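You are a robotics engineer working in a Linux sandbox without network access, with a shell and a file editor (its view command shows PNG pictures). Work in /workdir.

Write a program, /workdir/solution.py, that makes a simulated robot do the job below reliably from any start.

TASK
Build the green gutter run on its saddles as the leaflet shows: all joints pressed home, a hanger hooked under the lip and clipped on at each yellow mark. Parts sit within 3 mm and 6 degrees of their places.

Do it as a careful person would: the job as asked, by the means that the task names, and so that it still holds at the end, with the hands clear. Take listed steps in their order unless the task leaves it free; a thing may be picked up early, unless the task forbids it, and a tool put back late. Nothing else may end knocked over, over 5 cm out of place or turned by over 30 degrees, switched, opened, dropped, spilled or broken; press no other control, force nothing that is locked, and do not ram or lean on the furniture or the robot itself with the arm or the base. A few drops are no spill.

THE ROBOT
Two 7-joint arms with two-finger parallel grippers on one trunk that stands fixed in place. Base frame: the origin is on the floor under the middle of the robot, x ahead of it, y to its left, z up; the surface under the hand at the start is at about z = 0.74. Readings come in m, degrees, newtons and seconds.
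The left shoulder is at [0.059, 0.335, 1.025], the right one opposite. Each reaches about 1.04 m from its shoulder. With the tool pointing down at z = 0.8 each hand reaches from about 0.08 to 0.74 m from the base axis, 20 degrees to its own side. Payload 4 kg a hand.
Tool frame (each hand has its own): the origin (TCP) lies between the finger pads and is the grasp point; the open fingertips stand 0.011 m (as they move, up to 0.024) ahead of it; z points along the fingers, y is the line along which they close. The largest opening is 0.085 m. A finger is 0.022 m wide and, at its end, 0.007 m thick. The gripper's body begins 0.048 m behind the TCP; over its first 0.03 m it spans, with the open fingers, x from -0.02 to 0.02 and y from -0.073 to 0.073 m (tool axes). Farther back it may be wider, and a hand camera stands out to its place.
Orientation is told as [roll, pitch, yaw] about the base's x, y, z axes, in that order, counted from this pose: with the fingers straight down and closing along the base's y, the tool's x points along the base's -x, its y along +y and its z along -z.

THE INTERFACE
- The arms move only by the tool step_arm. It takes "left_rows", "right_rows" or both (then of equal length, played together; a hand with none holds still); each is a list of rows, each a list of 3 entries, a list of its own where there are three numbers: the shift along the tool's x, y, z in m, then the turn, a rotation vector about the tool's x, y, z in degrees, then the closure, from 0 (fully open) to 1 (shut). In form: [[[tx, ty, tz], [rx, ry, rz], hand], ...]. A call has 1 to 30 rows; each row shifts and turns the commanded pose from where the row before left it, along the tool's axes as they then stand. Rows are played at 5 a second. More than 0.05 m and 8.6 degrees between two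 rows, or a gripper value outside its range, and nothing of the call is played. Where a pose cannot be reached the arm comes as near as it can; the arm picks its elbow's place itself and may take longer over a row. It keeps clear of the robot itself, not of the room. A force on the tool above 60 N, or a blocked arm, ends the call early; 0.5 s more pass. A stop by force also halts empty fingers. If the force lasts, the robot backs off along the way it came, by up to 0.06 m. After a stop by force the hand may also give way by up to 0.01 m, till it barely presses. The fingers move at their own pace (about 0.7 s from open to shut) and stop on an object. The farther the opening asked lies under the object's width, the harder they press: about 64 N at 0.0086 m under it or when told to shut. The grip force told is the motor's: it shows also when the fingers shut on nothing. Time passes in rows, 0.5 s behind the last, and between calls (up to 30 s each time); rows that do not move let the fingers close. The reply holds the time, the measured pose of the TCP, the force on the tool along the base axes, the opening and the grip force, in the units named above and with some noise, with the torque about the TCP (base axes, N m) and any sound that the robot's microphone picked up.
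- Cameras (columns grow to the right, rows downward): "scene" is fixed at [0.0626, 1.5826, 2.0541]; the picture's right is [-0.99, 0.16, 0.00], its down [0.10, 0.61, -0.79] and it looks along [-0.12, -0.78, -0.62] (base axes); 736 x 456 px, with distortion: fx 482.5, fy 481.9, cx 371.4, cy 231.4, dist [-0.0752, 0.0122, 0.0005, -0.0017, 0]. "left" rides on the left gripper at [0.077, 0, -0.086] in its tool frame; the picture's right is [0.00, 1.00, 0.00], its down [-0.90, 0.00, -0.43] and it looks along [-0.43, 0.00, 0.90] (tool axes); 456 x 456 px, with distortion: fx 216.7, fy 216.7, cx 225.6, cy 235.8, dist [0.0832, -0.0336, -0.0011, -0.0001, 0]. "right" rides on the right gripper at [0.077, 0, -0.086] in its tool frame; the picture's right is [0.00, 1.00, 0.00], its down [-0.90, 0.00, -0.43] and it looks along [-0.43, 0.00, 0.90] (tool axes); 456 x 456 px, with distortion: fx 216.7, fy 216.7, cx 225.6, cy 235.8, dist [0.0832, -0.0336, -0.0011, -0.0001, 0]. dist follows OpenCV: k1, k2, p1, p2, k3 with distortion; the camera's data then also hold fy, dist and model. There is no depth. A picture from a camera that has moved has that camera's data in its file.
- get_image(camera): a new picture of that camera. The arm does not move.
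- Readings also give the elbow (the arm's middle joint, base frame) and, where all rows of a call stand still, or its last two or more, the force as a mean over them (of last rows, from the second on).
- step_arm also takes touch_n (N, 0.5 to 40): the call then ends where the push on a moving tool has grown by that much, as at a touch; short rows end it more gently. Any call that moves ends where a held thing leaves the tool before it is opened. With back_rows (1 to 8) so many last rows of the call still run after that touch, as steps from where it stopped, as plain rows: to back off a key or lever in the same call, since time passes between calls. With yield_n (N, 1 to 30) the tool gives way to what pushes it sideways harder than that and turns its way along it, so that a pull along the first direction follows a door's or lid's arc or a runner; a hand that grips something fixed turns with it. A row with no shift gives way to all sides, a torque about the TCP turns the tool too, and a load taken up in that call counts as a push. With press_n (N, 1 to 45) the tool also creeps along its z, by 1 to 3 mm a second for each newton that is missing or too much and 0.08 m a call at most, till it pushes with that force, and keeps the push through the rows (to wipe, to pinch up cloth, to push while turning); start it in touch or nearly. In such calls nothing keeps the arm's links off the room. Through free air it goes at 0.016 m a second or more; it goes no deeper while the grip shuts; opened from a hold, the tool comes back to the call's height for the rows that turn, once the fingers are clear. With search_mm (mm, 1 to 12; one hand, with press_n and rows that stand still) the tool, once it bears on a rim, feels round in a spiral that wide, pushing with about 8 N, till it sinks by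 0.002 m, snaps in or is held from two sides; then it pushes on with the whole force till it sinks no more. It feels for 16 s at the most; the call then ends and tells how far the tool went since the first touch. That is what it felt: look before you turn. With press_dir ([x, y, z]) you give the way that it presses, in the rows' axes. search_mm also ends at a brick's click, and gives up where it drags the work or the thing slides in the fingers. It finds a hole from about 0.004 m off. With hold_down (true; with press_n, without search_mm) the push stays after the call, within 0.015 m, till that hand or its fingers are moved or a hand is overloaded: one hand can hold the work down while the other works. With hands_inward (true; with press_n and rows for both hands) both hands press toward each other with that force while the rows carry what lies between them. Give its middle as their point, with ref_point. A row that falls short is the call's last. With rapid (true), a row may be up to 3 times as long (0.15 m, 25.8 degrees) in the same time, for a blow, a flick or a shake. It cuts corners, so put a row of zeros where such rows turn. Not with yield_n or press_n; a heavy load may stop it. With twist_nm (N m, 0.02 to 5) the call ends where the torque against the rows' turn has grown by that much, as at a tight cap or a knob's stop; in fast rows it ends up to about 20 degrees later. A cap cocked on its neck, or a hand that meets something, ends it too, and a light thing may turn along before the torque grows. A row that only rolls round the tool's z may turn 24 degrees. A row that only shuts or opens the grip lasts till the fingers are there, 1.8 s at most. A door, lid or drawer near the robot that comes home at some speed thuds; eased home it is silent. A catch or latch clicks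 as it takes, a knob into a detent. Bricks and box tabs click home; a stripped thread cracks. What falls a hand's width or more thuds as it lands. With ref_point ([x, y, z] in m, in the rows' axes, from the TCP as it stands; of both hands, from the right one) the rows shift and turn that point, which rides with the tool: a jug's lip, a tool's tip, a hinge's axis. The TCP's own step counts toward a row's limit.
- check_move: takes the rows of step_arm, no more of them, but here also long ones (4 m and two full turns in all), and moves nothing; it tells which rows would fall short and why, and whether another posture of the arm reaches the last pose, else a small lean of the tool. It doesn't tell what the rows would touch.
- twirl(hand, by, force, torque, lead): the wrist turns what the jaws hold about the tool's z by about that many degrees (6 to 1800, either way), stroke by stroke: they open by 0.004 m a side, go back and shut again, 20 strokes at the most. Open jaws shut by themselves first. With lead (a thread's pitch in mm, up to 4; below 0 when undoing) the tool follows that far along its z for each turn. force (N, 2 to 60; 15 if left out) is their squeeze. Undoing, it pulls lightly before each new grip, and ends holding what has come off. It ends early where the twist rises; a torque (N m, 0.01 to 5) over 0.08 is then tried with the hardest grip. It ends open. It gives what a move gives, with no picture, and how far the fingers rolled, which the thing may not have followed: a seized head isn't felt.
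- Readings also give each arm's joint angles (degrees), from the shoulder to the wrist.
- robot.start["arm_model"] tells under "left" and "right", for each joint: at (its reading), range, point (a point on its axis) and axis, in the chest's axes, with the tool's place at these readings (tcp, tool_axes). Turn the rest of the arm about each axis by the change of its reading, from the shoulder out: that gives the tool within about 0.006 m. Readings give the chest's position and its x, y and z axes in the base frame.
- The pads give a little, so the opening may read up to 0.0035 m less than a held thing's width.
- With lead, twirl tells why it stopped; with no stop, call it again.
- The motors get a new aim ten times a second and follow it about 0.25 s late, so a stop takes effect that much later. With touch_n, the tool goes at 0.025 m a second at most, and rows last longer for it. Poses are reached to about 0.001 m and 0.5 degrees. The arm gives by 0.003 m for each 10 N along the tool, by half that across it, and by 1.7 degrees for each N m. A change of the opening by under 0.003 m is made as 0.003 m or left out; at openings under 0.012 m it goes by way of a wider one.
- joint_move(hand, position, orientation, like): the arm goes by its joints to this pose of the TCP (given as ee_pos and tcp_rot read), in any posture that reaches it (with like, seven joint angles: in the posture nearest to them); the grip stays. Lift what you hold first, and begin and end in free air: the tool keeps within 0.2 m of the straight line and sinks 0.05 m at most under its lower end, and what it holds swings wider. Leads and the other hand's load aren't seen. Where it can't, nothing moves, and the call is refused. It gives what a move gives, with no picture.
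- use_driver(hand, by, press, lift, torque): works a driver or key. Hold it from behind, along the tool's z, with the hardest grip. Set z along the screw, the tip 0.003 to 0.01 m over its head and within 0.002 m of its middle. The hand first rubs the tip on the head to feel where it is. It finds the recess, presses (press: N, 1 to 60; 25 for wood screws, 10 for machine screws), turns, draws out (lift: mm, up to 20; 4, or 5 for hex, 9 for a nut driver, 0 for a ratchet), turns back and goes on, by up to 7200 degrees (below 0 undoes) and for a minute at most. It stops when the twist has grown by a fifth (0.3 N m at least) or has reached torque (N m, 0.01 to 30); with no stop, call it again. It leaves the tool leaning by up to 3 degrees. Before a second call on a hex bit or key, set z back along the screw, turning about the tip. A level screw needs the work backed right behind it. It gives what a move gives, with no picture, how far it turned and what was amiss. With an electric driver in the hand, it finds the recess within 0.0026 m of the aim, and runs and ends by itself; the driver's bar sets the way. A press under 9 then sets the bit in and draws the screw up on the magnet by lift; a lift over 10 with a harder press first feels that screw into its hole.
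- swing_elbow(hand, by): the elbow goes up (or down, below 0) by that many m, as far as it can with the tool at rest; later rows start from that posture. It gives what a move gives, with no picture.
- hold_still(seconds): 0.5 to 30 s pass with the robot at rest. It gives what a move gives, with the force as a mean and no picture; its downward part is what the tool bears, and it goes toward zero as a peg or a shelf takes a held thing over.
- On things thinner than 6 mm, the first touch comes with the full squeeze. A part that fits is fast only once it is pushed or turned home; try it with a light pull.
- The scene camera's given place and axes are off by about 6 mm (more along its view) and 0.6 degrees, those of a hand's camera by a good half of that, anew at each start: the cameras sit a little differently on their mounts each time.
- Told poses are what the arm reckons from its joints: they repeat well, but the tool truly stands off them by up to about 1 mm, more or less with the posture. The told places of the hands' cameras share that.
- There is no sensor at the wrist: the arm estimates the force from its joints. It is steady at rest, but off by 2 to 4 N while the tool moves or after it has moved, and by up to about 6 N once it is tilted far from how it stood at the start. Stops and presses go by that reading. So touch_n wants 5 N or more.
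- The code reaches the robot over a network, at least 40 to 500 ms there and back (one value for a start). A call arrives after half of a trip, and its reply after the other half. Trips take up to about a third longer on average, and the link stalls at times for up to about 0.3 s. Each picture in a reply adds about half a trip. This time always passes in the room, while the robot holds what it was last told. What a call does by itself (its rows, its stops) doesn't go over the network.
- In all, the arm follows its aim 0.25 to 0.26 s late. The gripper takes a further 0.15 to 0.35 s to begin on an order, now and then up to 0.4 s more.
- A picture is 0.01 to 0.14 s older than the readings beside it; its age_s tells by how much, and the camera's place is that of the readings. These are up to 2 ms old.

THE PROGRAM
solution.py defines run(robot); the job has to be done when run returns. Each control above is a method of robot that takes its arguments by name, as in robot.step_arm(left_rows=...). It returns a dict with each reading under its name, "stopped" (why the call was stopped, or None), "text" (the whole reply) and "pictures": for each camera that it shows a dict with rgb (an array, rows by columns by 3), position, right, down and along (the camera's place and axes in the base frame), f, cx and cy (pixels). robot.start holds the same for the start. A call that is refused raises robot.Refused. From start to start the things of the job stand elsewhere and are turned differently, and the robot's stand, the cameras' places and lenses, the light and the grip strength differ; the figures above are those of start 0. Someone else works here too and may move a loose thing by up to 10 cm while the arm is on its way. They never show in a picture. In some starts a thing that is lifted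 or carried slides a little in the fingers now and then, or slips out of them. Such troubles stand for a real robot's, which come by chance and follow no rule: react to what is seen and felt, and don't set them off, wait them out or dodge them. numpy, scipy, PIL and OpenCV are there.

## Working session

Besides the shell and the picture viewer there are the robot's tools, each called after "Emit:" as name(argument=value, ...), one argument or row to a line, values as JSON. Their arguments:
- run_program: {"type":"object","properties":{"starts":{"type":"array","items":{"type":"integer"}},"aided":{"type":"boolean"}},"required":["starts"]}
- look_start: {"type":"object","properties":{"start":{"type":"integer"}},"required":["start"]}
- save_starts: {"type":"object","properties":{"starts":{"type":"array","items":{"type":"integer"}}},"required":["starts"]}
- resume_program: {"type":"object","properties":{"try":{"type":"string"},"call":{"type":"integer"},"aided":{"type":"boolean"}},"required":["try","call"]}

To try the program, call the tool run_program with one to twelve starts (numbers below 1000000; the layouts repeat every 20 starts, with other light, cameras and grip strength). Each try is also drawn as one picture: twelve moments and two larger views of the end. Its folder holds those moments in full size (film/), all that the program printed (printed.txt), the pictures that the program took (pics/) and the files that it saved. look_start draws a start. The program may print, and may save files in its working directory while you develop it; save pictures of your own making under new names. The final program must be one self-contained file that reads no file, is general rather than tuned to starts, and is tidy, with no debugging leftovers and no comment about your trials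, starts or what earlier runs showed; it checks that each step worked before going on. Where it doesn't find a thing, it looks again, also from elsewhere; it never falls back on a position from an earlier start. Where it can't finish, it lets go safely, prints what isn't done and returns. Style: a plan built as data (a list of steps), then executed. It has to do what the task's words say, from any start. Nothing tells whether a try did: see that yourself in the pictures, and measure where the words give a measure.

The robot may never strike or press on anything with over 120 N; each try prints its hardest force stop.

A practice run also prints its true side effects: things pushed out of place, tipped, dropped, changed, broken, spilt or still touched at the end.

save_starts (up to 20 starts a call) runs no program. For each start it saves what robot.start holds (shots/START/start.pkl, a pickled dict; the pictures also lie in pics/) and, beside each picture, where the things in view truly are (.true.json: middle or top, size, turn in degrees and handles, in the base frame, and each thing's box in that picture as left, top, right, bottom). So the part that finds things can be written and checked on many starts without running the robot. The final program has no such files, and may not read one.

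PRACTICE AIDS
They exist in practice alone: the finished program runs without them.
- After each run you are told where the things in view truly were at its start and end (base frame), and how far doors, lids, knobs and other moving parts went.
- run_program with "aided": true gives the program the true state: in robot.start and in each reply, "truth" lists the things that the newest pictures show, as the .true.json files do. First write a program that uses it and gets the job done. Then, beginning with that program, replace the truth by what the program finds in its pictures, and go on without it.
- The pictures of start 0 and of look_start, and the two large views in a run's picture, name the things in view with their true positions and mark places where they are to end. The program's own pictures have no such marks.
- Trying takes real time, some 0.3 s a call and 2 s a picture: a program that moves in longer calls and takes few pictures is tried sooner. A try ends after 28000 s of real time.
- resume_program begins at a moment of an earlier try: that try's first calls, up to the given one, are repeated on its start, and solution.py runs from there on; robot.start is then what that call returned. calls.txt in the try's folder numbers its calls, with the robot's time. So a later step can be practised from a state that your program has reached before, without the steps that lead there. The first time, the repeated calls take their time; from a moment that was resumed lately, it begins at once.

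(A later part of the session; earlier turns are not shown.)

```bash
cd /workdir; cat src/f_robot.py src/g_parts.py
```

```text
# ---------------------------------------------------------------- the robot

OPEN = 85.0
EYE = vec(77, 0, -86)  # a hand's camera in its tool frame


class Relief:
    """The height of the tallest thing at each place."""

    def __init__(self, things, margin=0):
        points = np.concatenate([apply(thing.T, thing.shape.cloud) for thing in things])
        self.low = points[:, :2].min(axis=0) - 40
        cells = ((points[:, :2] - self.low) / 2).astype(int)
        heights = np.full(cells.max(axis=0) + 20, points[:, 2].min(), np.float32)
        np.maximum.at(heights, tuple(cells.T), points[:, 2])
        self.heights = cv2.dilate(heights, np.ones((3 + margin // 2 * 2,) * 2))

    def room(self, points):
        """How far these points could sink before one of them touches."""
        cells = ((points[:, :2] - self.low) / 2).astype(int).clip(0, np.array(self.heights.shape) - 1)
        return np.min(points[:, 2] - self.heights[tuple(cells.T)])


class Room:
    """How near points come to a set of things."""

    def __init__(self, things):
        self.tree = cKDTree(np.concatenate([apply(thing.T, thing.shape.cloud) for thing in things]))

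    def touches(self, points, margin):
        """The number of points that are within the margin of something."""
        return int(np.isfinite(self.tree.query(points, distance_upper_bound=margin)[0]).sum())


class Arm:
    """One arm: what it reads, what it was last told and what it holds."""

    def __init__(self, rig, side):
        self.rig, self.side, self.camera = rig, side, Camera()
        self.sign = 1 if side == "left" else -1
        self.aim, self.closure, self.zero = self.T, 0.0, np.zeros(3)
        self.trail = []  # the poses it has passed since it was last in free air
        self.load = self.grip = self.likeness = None  # the part in the hand, how it was gripped, and how it looked
        self.held = None  # that part's pose in the tool frame

    def read(self, name):
        return np.array(self.rig.now[f"{self.side}_{name}"], float)

    @property
    def T(self):
        return pose(1000 * self.read("ee_pos"), Rot.from_euler("xyz", self.read("tcp_rot"), degrees=True).as_matrix()) @ down(0)

    @property
    def width(self):
        return float(1000 * self.read("gripper_width"))

    @property
    def hand(self):
        return Thing("hand", hand_shape(round(self.width)), self.T)

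    @property
    def bulk(self):
        """Points all over the hand and what it holds, in the tool frame."""
        points = hand_shape(round(self.width)).cloud
        return np.r_[points, apply(self.held, self.load.shape.cloud)] if self.load else points

    @property
    def force(self):
        return self.read("wrist_force") - self.zero

    @property
    def twisted(self):
        """Whether the arm has drifted far from its working posture."""
        return abs(self.read("joint angles")[2]) > 100 or self.read("joint angles")[5] < 10

    def lose(self):
        part, self.load = self.load, None
        part.lose()
        return Trouble(f"the {part.name} has slipped out of the hand")

    def tare(self):
        if np.linalg.norm(self.read("wrist_force")) > 14:
            raise Trouble(f"the {self.side} hand bears on something")
        self.zero = self.read("wrist_force")

    def stretch(self, T):
        """The distance from the shoulder to the wrist with the tool at this pose."""
        return np.linalg.norm(apply(T, (0, 0, -309.5)) - (59, self.sign * 335, 1025))

    def reaches(self, T):
        return 265 < self.stretch(T) < 708 and 55 < stance(T)[5] < 305

    def can_pass(self, *way):
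        """Asks the robot whether the arm could go through these poses."""
        corners = [stance(T) for T in (self.aim, *way)]
        poses = [from_stance(s) for a, b in zip(corners, corners[1:]) for s in np.linspace(a, b, 6)[1:]]
        rows = [self.row(A, B) for A, B in zip([self.aim, *poses], poses)]
        try:
            return "every row is in reach" in self.rig.robot.check_move(**{f"{self.side}_rows": rows})["text"]
        except self.rig.robot.Refused:
            return False

    def track(self, way, speed, spin, pause):
        """One pose for each row of a way through these poses."""
        last, poses = stance(self.aim), []
        for goal in map(stance, way):
            step = goal - last
            swing = np.linalg.norm(step[3:5]) + abs(step[5])
            rows = int(np.ceil(5 * max(np.linalg.norm(step[:3]) / speed, swing / spin, 0.1)))
            poses += [from_stance(last + step * min(k / rows, 1)) for k in range(1, rows + pause + 1)]
            last = goal
        return poses

    def row(self, A, B):
        six = unscrew(inv(A) @ B)
        return [(six[:3] / 1000).tolist(), np.degrees(six[3:]).tolist(), self.closure]

    def row_to(self, T):
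        last, self.aim = self.aim, T
        return self.row(last, T)

    def go(self, *way, **how):
        return self.rig.go({self: way}, **how)

    def settle(self, T, **how):
        """Goes to a pose in free air and makes up for what the arm falls short by."""
        self.go(T, **how)
        self.aim = self.T
        if apart(self.T, T)[0] > 0.6:
            self.go(T, speed=30)

    def creep(self, T, **how):
        """Goes on to a pose and makes up for how far the hand has strayed along y."""
        self.aim = at(y=np.clip(self.T[1, 3] - self.aim[1, 3], -1, 1)) @ self.aim
        return self.go(T, **how)

    def retrace(self):
        """Goes back into free air the way it came."""
        gaps = [sum(apart(self.T, T)) for T in self.trail]
        way = [self.T]
        for T in reversed(self.trail[:int(np.argmin(gaps)) or 1] if gaps else []):
            if sum(apart(way[-1], T)) > 2.5:
                way.append(T)
        self.go(*way, speed=50, spin=15, may_stop=True)
        self.aim, self.trail = self.T, []

    def jaws(self, width):
        closure = float(np.clip(1 - width / OPEN, 0, 1))
        if closure != self.closure:
            self.closure = closure
            self.go(self.aim, pause=0)


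class Rig:
    """Both arms, their cameras and the microphone."""

    def __init__(self, robot):
        self.robot, self.now, self.snaps = robot, robot.start, 0
        self.arms = self.left, self.right = Arm(self, "left"), Arm(self, "right")

    def call(self, control, **arguments):
        self.now = getattr(self.robot, control)(**arguments)
        self.snaps += sum(line.startswith("heard:") and "snap" in line for line in self.now["text"].splitlines())
        for arm in self.arms:
            if arm.load:
                arm.load.T = arm.T @ arm.held
        return self.now["stopped"]

    def go(self, ways, speed=200.0, spin=40.0, pause=1, may_stop=False, **how):
        """Takes one arm or both along their ways; returns why that was stopped, if it may be."""
        tracks = {arm: arm.track(way, speed, spin, pause) for arm, way in ways.items()}
        length = max(map(len, tracks.values()))
        for arm, way in ways.items():
            arm.trail += [arm.T, *way[:-1]]
        for first in range(0, length, 30):
            rows = {f"{arm.side}_rows": [arm.row_to(track[min(k, len(track) - 1)]) for k in range(first, min(first + 30, length))]
                    for arm, track in tracks.items()}
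            stopped = self.call("step_arm", **rows, **how)
            if stopped:
                for arm in tracks:
                    arm.aim = arm.T
                    if arm.load and "left the tool" in stopped and f"{arm.side} hand" in stopped:
                        raise arm.lose()
                if may_stop:
                    return stopped
                if "left the tool" not in stopped:
                    raise Trouble(f"a move was stopped: {stopped}")
                return self.go({arm: way[-1:] for arm, way in ways.items()}, speed, spin, pause, **how)
        return None

    def look(self, arm):
        picture = self.robot.get_image(camera=arm.side)["pictures"][arm.side]
        return View(picture, arm.camera, [a.hand for a in self.arms])


# ---------------------------------------------------------------- the parts and their grips

SEEN = 0.3  # the share of a thing's edges that must agree with a picture
FOUND = 0.36  # the same, where nothing else tells that it is there


@dataclass(eq=False)
class Grip:
    tool: np.ndarray  # the tool's pose in the part's frame
    opening: float  # on the way in
    shut: float = 0.0  # what is asked of the jaws to hold it
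    width: float = 2.0  # what they then read

    @cache
    def weakness(self, shape):
        """A cost that grows as the pads cover less of a part, and as the part's weight pulls farther from them."""
        x, y, z = apply(inv(self.tool), shape.cloud).T
        tip = fingertip(self.width)
        covered = (np.abs(x) < 11) & (z < tip) & (z > tip - 38) & (np.abs(np.abs(y) - self.width / 2) < 3)
        lever = np.linalg.norm(apply(inv(self.tool), shape.middle)[[0, 2]])
        return 400 / max(covered.sum(), 1) + lever / 4


def leaning(lean, yaw=180):
    """Fingers down, with the wrist leaned toward the front of the gutter."""
    return turn("y", -lean) @ down(yaw)


def wall_grips(ys):
    return [Grip(at(62.5, y, 70) @ turn("x", lean) @ down(270), 18) for lean in (0, 15, -15, 30, -30) for y in ys]


def pinches(*spots):
    """Grips from all round each spot, which is given as its place, the axis along which the fingers close, and its width."""
    across = {"x": turn("z", 90), "y": np.eye(4), "z": turn("x", 90)}
    return [Grip(at(*place) @ across[axis] @ turn("y", angle) @ turn("z", side) @ at(z=-ahead),
                 min(width + 15, OPEN), width - 4 if width > 30 else 0, width)
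            for ahead in (2, 10, 17, 23, 28) for place, axis, width in spots for angle in range(0, 360, 15) for side in (0, 180)]


@dataclass(eq=False)
class Part(Thing):
    name: str
    shape: Shape
    seat: np.ndarray  # its place in the long gutter's frame
    grips: list  # those with which it is put on the run, the best first
    pinches: list  # those with which it can be turned over or moved aside
    rests: list  # how it may be laid down, the best first, each with the tilt from which it falls into that
    slot: np.ndarray = None  # a cap's place in the board's frame: it stands only there
    T: np.ndarray = None  # unknown until it is found
    last_seen: np.ndarray = None

    def lose(self):
        self.last_seen, self.T = self.middle, None

    def twins(self, step):
        """The poses that are the same as the one it has: a round part's spins, in these steps."""
        return [self.T @ turn("z", spin) for spin in range(0, 360, step if self.shape.is_round else 360)]


def kit():
    """The parts that are to be put on the long gutter."""
    upright, on_back, on_ends = np.eye(4), turn("z", 90) @ turn("y", 90), (turn("x", 90), turn("x", -90))
    joiner = Part("joiner", joiner_shape(), at(y=-161), [Grip(at(-65.3, -13.5, 92.5) @ down(270), 18)],
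                  pinches(((66, 0, 70), "x", 2), *(((66, y, 45), "x", 2) for y in (-14, 14)), *(((22, y, -3), "z", 2) for y in (-14, 14)),
                          ((60, 0, 45), "y", 59), ((22, 0, 3), "y", 59), ((-40, 0, 40), "y", 59)),
                  [(upright, 25), (on_back, 25), *((end, 15) for end in on_ends)])
    short = Part("short gutter", gutter_shape(SHORT), at(y=-257), wall_grips((0, -30, 30)),
                 pinches(*(((62.5, y, 70), "x", 2) for y in (0, -60, 60)), *(((62.5, y, 45), "x", 2) for y in (-78, 78)),
                         *(((22, y, 0), "z", 2) for y in (-78, 78))),
                 [(upright, 30), (on_back, 30), *((end, 5) for end in on_ends)])
    hangers = [Part("hanger", hanger_shape(), None,
                    [Grip(at(x, 0, 29) @ leaning(lean), opening, width=22)
                     for opening in (40, 32) for x in (5, 12, -2) for lean in (15, 10, 20, 25, 30, 5)],
                    pinches(((15, 0, 18), "y", 22), ((-35, 0, 10), "y", 22), ((50, 0, 15), "y", 22),
                            *(((60, y, 20), "x", 5) for y in (-5, 5)), *(((-60, y, 15), "x", 5) for y in (-5, 5)),
                            *(((-25, y, 2), "z", 2) for y in (-4, 4))),
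                    [(upright, 20), *((side, 30) for side in on_ends)]) for _ in range(3)]
    outlet = Part("outlet", outlet_shape(), at(*HOLE, -27.5),
                  [Grip(at(z=41) @ leaning(lean), 72, 50, 57) for lean in (10, 0, 20)],
                  pinches(((0, 0, 30), "y", 57), ((0, 0, 12), "y", 46), ((0, 12, 16.5), "z", 33)), [(upright, 30), (on_back, 30)])
    strainer = Part("strainer", strainer_shape(), at(*HOLE, -15.5),
                    [Grip(at(z=58) @ leaning(lean), 72, 53, 55) for lean in (10, 0, 20)],
                    pinches(((0, 0, 40), "y", 55), ((0, 0, 38), "z", 75)), [(upright, 10), (on_back, 50)])
    caps = [Part(name, cap_shape(-out), at(y=seat), [Grip(at(20, -out, 77) @ leaning(0), 20)],
                 pinches(*(((66, -9 * out, z), "x", 2) for z in (45, 70)), ((15, -out, 70), "y", 2), ((-66, -7 * out, 75), "z", 26)),
                 [(upright, 0), (turn("x", -90 * out), 75)], at(2, slot, -31.8))
            for name, out, seat, slot in (("left cap", 1, 162.2, 274), ("right cap", -1, -354, -473))]
    return [joiner, short, *hangers, outlet, strainer, *caps]


def spun_like(T, other):
    """A round part's pose, spun about its axis to face the same way as the other pose."""
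    x = inv(T)[:3, :3] @ other[:3, 0]
    return T @ turn("z", np.degrees(np.arctan2(x[1], x[0])))
```

```bash
cd /workdir; cat src/h_bench.py dev/hooks.py
```

```text
# ---------------------------------------------------------------- looking and moving

# Places looked at first, for each hand: a spot on the board, the tool's lean about x and y, and its yaw.
SURVEY = [(((-90, 220), (0, 0, 90)), ((-90, -200), (0, 0, 90))),
          (((-110, 220), (0, -12, 180)), ((-110, -200), (0, 15, 180))),
          (((-70, 300), (0, 0, 270)), ((-90, -200), (25, 0, 270))),
          (((-110, 40), (20, 0, 270)), ((-90, -400), (0, 0, 270))),
          (((-110, 40), (0, 12, 180)), ((-110, -400), (0, -12, 180))),
          (((-110, 40), (-25, 0, 90)), ((-90, -400), (-25, 0, 90)))]


class Bench:
    """What is known of the things on the board, and the ways to look at them and to move among them."""

    def __init__(self, robot):
        self.rig = Rig(robot)
        self.left, self.right = self.rig.arms
        self.board, self.long = Thing("board", board_shape()), Thing("long gutter", gutter_shape(LONG, HOLE))
        self.parts, self.run = kit(), [self.long]  # run: all that is joined together
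        self.home = None  # the long gutter's place in the board's frame
        self.marks = []  # where along the run the hangers go
        self.posted = []  # hands that stand at the run to back it
        self.misses = []  # tool poses at which a grip has failed

    @property
    def things(self):
        return [thing for thing in (self.board, self.long, *self.parts) if thing.T is not None]

    @property
    def level(self):
        return self.board.T[2, 3] + BOARD_TOP

    def without(self, *things):
        return [thing for thing in self.things if thing not in things]

    def named(self, name):
        return next(part for part in self.parts if part.name == name)

    # ---- moving

    def way(self, arm, goal, sag=0):
        """Up, across and down to a tool pose, no higher than the things under the way call for."""
        margin = 6 if arm.load else 16
        relief, points = Relief(self.without(arm.load), margin), arm.bulk
        a, b, ways = stance(arm.aim), stance(goal), []
        for corners in ([], [np.r_[a[0], b[1:]]], [np.r_[b[0], a[1:]]]):
            stances, height = [a, *corners, b], max(a[2], b[2])
            for p, q in zip(stances, stances[1:]):
                for s in np.linspace(p, q, int(np.linalg.norm((q - p) * (1, 1, 0, 2, 2, 2)) / 6) + 2):
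                    height = max(height, s[2] + margin + sag - relief.room(apply(from_stance(s), points)))
            ways.append((height + 8 * len(corners), [from_stance(np.r_[s[:2], height, s[3:]]) for s in stances]))
        poses = [arm.aim, *min(ways, key=lambda entry: entry[0])[1], goal]
        return [T for last, T in zip(poses, poses[1:]) if max(apart(last, T)) > 0.5] or [goal]

    def travel(self, arm, goal, sag=0):
        """Takes a hand to a tool pose in free air, after the other hand has made room.

        sag is how much lower than believed its load may hang."""
        other = self.right if arm is self.left else self.left
        if not other.load and other not in self.posted and arm.sign * (goal[1, 3] - other.T[1, 3]) < 300:
            self.park(other)
        for afresh in (arm.twisted and not arm.load, True):
            if afresh:
                arm.go(at(z=max(0, self.level + 310 - arm.T[2, 3])) @ arm.aim)
                self.unwind(arm)
            try:
                arm.go(*self.way(arm, goal, sag), speed=150 if arm.load else 220)
            finally:
                arm.aim, arm.trail = arm.T, []
            if apart(arm.T, goal)[0] < 8 and apart(arm.T, goal)[1] < 4:
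                return
            if afresh or "out of reach" not in self.rig.now["text"]:
                break
        raise Trouble(f"the {arm.side} hand does not reach its place")

    def unwind(self, arm):
        """Brings an arm to the posture in which its wrist can turn the tool freely both ways."""
        for x, y, z, lean in ((0.55, 0.22, 1.1, 15), (0.45, 0.3, 1.08, 0), (0.5, 0.35, 1.15, 0), (0.55, 0.4, 1.05, 10)):
            try:
                self.rig.call("joint_move", hand=arm.side, position=[x, arm.sign * y, z], orientation=[0, -lean, 180],
                              like=[0, 15, 0, 85, 0, 80, 0])
            except self.rig.robot.Refused:
                continue
            arm.aim, arm.trail = arm.T, []
            return
        raise Trouble(f"the {arm.side} arm finds no way to its working posture")

    def park(self, arm):
        x, y, z = self.board.T[:3, 3]
        arm.go(*self.way(arm, at(430, y - 100 + arm.sign * 450, z + 250) @ down(180)), speed=220)
        arm.aim, arm.trail = arm.T, []

    def raise_hands(self):
        self.posted = []
        self.rig.go({arm: [at(z=max(0, self.level + 175 - arm.T[2, 3])) @ arm.aim] for arm in self.rig.arms}, speed=150)
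        for arm in self.rig.arms:
            arm.aim, arm.trail = arm.T, []

    def withdraw(self, arm, by=70):
        arm.aim = arm.T
        arm.go(arm.aim @ at(z=-by), speed=100)
        arm.trail = []

    # ---- looking

    def viewpoint(self, arm, spot, lean_and_yaw, distance=265):
        """A tool pose, as near as can be to this lean, from which the camera has a spot in the middle of its clear field."""
        relief = Relief(self.things, 20)
        changes = [(x, y, far) for x in range(-30, 31, 10) for y in range(-30, 31, 10) for far in range(0, 150, 15)]
        for x, y, far in sorted(changes, key=lambda change: np.hypot(*change[:2]) + change[2] / 5):
            T = from_stance(np.r_[spot, vec(x, y, 0) + lean_and_yaw]) @ at(*(-EYE - (distance + far) * vec(-0.15, 0, 0.99)))
            if arm.reaches(T) and relief.room(apply(T, hand_shape(85).cloud)) > 15:
                return T
        raise Trouble(f"the {arm.side} hand cannot look there")

    def find_board(self):
        views = [View(self.rig.now["pictures"][arm.side], Camera(), [arm.hand]) for arm in self.rig.arms]
        for arm in self.rig.arms:
            self.unwind(arm)
        for shift in (0, 170, -170):
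            self.rig.go({arm: [at(500, arm.sign * 220 + shift, 1120) @ leaning(28)] for arm in self.rig.arms})
            views += [self.rig.look(arm) for arm in self.rig.arms]
            if Search(views, [], vec(250, -550, 780), vec(900, 650, 890), 5).find([self.long, self.board], 788) > SEEN:
                return
        raise Trouble("the long gutter is not in sight")

    def survey(self):
        self.find_board()
        views = {arm: [] for arm in self.rig.arms}
        for stations in SURVEY:
            self.rig.go({arm: [self.viewpoint(arm, apply(self.board.T, (*spot, BOARD_TOP)), attitude, 280)]
                         for arm, (spot, attitude) in zip(views, stations)}, pause=2)
            for arm in views:
                views[arm].append(self.rig.look(arm))
        for arm in views:
            arm.trail = []
        self.take_stock(views)

    def take_stock(self, views):
        """Calibrates the cameras and finds everything, from each hand's views."""
        xs, ys = np.meshgrid(*(np.arange(low + 6, high - 6) for low, high in (BOARD_X, BOARD_Y)), indexing="ij")
        grid = apply(self.board.T, np.stack([xs, ys, np.full_like(xs, BOARD_TOP)], -1))
        level = np.mean([calibrate(arm.camera, views[arm], grid, self.level) for arm in views])
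        views = sum(views.values(), [])
        heading = np.degrees(np.arctan2(self.board.T[1, 0], self.board.T[0, 0]))
        self.board.T = self.long.T = at(*self.board.T[:2, 3], level - BOARD_TOP) @ turn("z", heading)
        fit([self.long, self.board], views, [], vec(5, 5, 0.01, 0.001, 0.001, 2))
        fit([self.board], views, self.things, vec(2, 2, 0.01, 0.001, 0.001, 0.5))
        if self.track_run(views) < SEEN:
            raise Trouble("the long gutter is not where it seemed to be")
        self.home = inv(self.board.T) @ self.long.T
        for cap in (part for part in self.parts if part.slot is not None):
            cap.T = self.board.T @ cap.slot
            if fit([cap], views, self.things, vec(4, 2, 1, 3, 1, 2)) < SEEN:
                cap.T = None
        search = self.search(views, self.things)
        for part in self.parts:
            if part.T is None:
                if search.find([part], self.level) > FOUND:
                    search.strike_out(part)
                else:
                    part.T = None
        self.marks = yellow_marks(self.long, views, self.without(self.long))

    def search(self, views, known, middle=None):
        if middle is None:
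            points = apply(self.board.T, self.board.shape.cloud)
            return Search(views, known, points.min(axis=0) - (30, 30, 0), points.max(axis=0) + (30, 30, 60))
        return Search(views, known, np.r_[middle[:2] - 190, self.level - 15], np.r_[middle[:2] + 190, self.level + 160])

    def place_run(self, T):
        self.long.T = T
        for part in self.run[1:]:
            part.T = T @ part.seat

    def track_run(self, views, slack=vec(1.5, 2.5, 0.01, 0.001, 0.001, 0.3)):
        """Corrects where the run lies, by its green parts."""
        before, green = self.long.T, [thing for thing in self.run if GREEN in thing.shape.stuff]
        agree = fit(green, views, self.things, slack, before @ at(20, -80, 0))
        self.place_run(self.long.T if agree > SEEN else before)
        return agree

    def inspect(self):
        """Looks along the whole run, and finds it and the board anew: the run may have slid, or rolled onto a saddle's cheek."""
        views = []
        for ys, attitude in (((150, -200), (0, -25, 180)), ((60, -340), (0, 0, 180))):
            self.rig.go({arm: self.way(arm, self.viewpoint(arm, apply(self.board.T, (0, y, 0)), attitude, 290))
                         for arm, y in zip(self.rig.arms, ys)})
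            views += [self.rig.look(arm) for arm in self.rig.arms]
        for arm in self.rig.arms:
            arm.trail = []
        fit([self.board], views, self.things, vec(4, 6, 0.01, 0.001, 0.001, 1), reaches=(9, 5, 3, 2))
        home, tried = self.board.T @ self.home, []
        y = (inv(home) @ self.long.T)[1, 3]
        flat, free = vec(4, 6, 0.01, 0.001, 0.001, 1), vec(5, 6, 3, 1, 5, 1.5)
        for start, slack in (*((at(y=y + by), flat) for by in (0, -15, -30, -45, 15)),
                             (at(6, y, 3) @ turn("y", -6), free), (at(-6, y, 3) @ turn("y", 6), free)):
            self.place_run(home @ start)
            tried.append((self.track_run(views, slack) - 0.05 * (slack is free), self.long.T))
            if tried[-1][0] > 0.5:
                break
        agree, T = max(tried, key=lambda entry: entry[0])
        self.place_run(T)
        if agree < SEEN:
            raise Trouble("the run is not seen on its saddles")
        return views

    def sight(self, arm):
        """Looks at what a hand holds, which may have slid in the fingers, and at the run."""
        view, part, before = self.rig.look(arm), arm.load, arm.load.T
        if arm.likeness.follow(view, part, arm.T) < 0.45:
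            part.T = before
            if not part.shape.is_round:  # a round part centres itself in its hole
                raise Trouble(f"the {part.name} is not seen in the hand")
        arm.held = inv(arm.T) @ part.T
        self.track_run([view])

    def seek(self, part):
        """Looks for a part around where it was, then all over the board."""
        places = [] if part.last_seen is None else [part.last_seen]
        places += [apply(self.board.T, (-70, y, 0)) for y in (250, 30, -200, -420)]
        for place in places:
            arm = self.left if place[1] > 0 else self.right
            arm.jaws(OPEN)
            views = []
            for attitude in ((15, 0, 270), (0, -10, 180), (-15, 0, 90)):
                self.travel(arm, self.viewpoint(arm, np.r_[place[:2], self.level], attitude, 300))
                views.append(self.rig.look(arm))
            self.track_run(views)
            search = self.search(views, self.things, place)
            tried = [(search.find([part], self.level) + 0.05, part.T)]
            if tried[0][0] < 0.6:
                tried.append((search.find([part]), part.T))
            agree, part.T = max(tried, key=lambda entry: entry[0])
            if agree > FOUND and all(np.linalg.norm(part.middle - other.middle) > 12 for other in self.without(part)
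                                     if other.name == part.name):
                return
            part.T = None
        raise Trouble(f"the {part.name} is not in sight")



# ================= DEV HOOKS
import pickle,time,os,traceback
np.set_printoptions(suppress=True,precision=1,linewidth=200)
_log=open('log.txt','w',buffering=1)
J=open('joints.txt','w',buffering=1)
def log(*a): print(*a,file=_log)
class D: n=0; job=None; truth=None; pic=0; G=np.zeros(3); t0=time.time(); depth=0
_NAMES={'long gutter':'long','short gutter':'short','left cap':'left-hand','right cap':'right-hand'}
def _truth(t):
    if not D.truth or t.name=='board': return ''
    c=[u for u in D.truth if _NAMES.get(t.name,t.name) in u['name']]
    if not c: return ''
    p=apply(t.T,t.shape.cloud); m=t.middle; u=min(c,key=lambda u:np.linalg.norm(np.array(u['centre'])*1000-m))
    return f"err{m-np.array(u['centre'])*1000} y{u.get('yaw')} t{u.get('tilt')}"
def _pose(t): return f"{t.name} {t.middle-D.G} {Rot.from_matrix(t.T[:3,:3]).as_euler('xyz',degrees=True)}"
_call=Rig.call
def call(self,control,**k):
    r=_call(self,control,**k); D.n+=1; l=self.now
    s=' '.join(x for x in l['text'].split('\n') if x.startswith('heard') or 'reach' in x)
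    out=f"#{D.n} [{l['clock']:.0f}]"
    for a in self.arms:
        if f'{a.side}_rows' in k or k.get('hand')==a.side:
            st=stance(a.T); out+=f" {a.side[0].upper()}{st[:3]-D.G}{st[3:]} F{a.force.round().astype(int)} w{a.width:.1f} d{apart(a.T,a.aim)[0]:.1f}"
            J.write(f"{D.n} {a.side} {a.read('joint angles')} {a.read('elbow')*1000} {a.read('wrist_force')}\n")
    log(out,(r or '')[:90],s[:70]); return r
Rig.call=call
def look(self,arm):
    r=self.robot.get_image(camera=arm.side); D.n+=1; D.truth=r.get('truth'); pic=r['pictures'][arm.side]
    v=View(pic,arm.camera,[a.hand for a in self.arms]); v.n=D.n; j=D.job
    pickle.dump(dict(pic={k:(cv2.imencode('.png',x)[1] if k=='rgb' else x) for k,x in pic.items()},side=arm.side,truth=D.truth,hands=[(a.T,a.width) for a in self.arms],error=arm.camera.error,wood=arm.camera.wood,
        things=[(t.name,t.T) for t in j.things],load=[j.things.index(a.load) if a.load in j.things else None for a in self.arms],run=[j.things.index(t) for t in j.run if t in j.things]),open(f'v{D.n:03d}.pkl','wb'))
    log(f"#{D.n} look {arm.side}"); return v
Rig.look=look
def _wrapfit(f,name):
    def g(things,*a,**k):
        D.depth+=1; before=things[0].T
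        try: r=f(things,*a,**k)
        finally: D.depth-=1
        if not D.depth:
            t=things[0]; mv='' if before is None else f"moved{t.middle-apply(before,t.shape.middle)}"
            log(f"     {name} {r:.2f} n{getattr(fit0,'n',0) or getattr(globals()['fit'],'n',0)} {getattr(globals()['best_fit'],'all','') if name=='best' else ''} {_pose(t)} {mv} {_truth(t)}")
        return r
    return g
fit0=fit; fit=_wrapfit(fit,'fit'); best_fit=_wrapfit(best_fit,'best')
_init=Bench.__init__
def init(self,robot): D.job=self; _init(self,robot)
Bench.__init__=init
def _wrapstep(cls,name):
    f=getattr(cls,name)
    def g(self,*a,**k):
        log(f"--- {name} {[getattr(x,'name',getattr(x,'side',x)) for x in a if not isinstance(x,(list,tuple,np.ndarray))]} real {time.time()-D.t0:.0f}")
        try: r=f(self,*a,**k)
        except Exception as e:
            log('!!!',name,type(e).__name__,e if isinstance(e,Trouble) else traceback.format_exc()); raise
        if name=='find_board': D.G=np.r_[np.round(self.long.T[:2,3]/10)*10,788]
        if name in('survey','read_marks'): log('marks',np.array(self.marks),'level',self.level,[a.camera.error for a in self.rig.arms])
        return r
    setattr(cls,name,g)
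for _n in dir(Job):
    if _n.startswith('put_') or _n in STEPS_LOGGED: _wrapstep(Job,_n)

_follow=Likeness.follow
def follow(self,view,part,tool):
    r=_follow(self,view,part,tool); log(f"     follow {r:.2f} {Likeness.info[0]} {_pose(part)} {_truth(part)}"); return r
Likeness.follow=follow

# state for resumed runs
def _save(job,name):
    pickle.dump(dict(G=D.G,things=[t.T for t in (job.board,job.long,*job.parts)],seats=[p.seat for p in job.parts],run=[job.parts.index(p) for p in job.run[1:]],home=job.home,marks=job.marks,
        cams=[(a.camera.error,a.camera.wood) for a in job.rig.arms],closure=[a.closure for a in job.rig.arms],aims=[a.aim for a in job.rig.arms]),open(name,'wb'))
def _load(job,name):
    d=pickle.load(open(name,'rb')); D.G=d['G']
    for t,T in zip((job.board,job.long,*job.parts),d['things']): t.T=T
    for p,s in zip(job.parts,d['seats']): p.seat=s
    job.run+=[job.parts[i] for i in d['run']]; job.home=d['home']; job.marks=d['marks']
    for a,c,cl,aim in zip(job.rig.arms,d['cams'],d['closure'],d['aims']): a.camera.error,a.camera.wood=c; a.closure=cl; a.aim=aim
_carry=Step.carry_out
def carry_out(self,job):
    if job.home is not None: _save(job,f's{D.n:03d}.pkl')
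    log(f'=== {self.what} (state {D.n})'); return _carry(self,job)
Step.carry_out=carry_out
_can=Arm.can_pass
def can_pass(self,*way):
    r=_can(self,*way); D.n+=1; log(f'#{D.n} can_pass',self.side,r,stance(way[1])-np.r_[D.G,0,0,0],stance(way[-1])-np.r_[D.G,0,0,0]); return r
Arm.can_pass=can_pass
```

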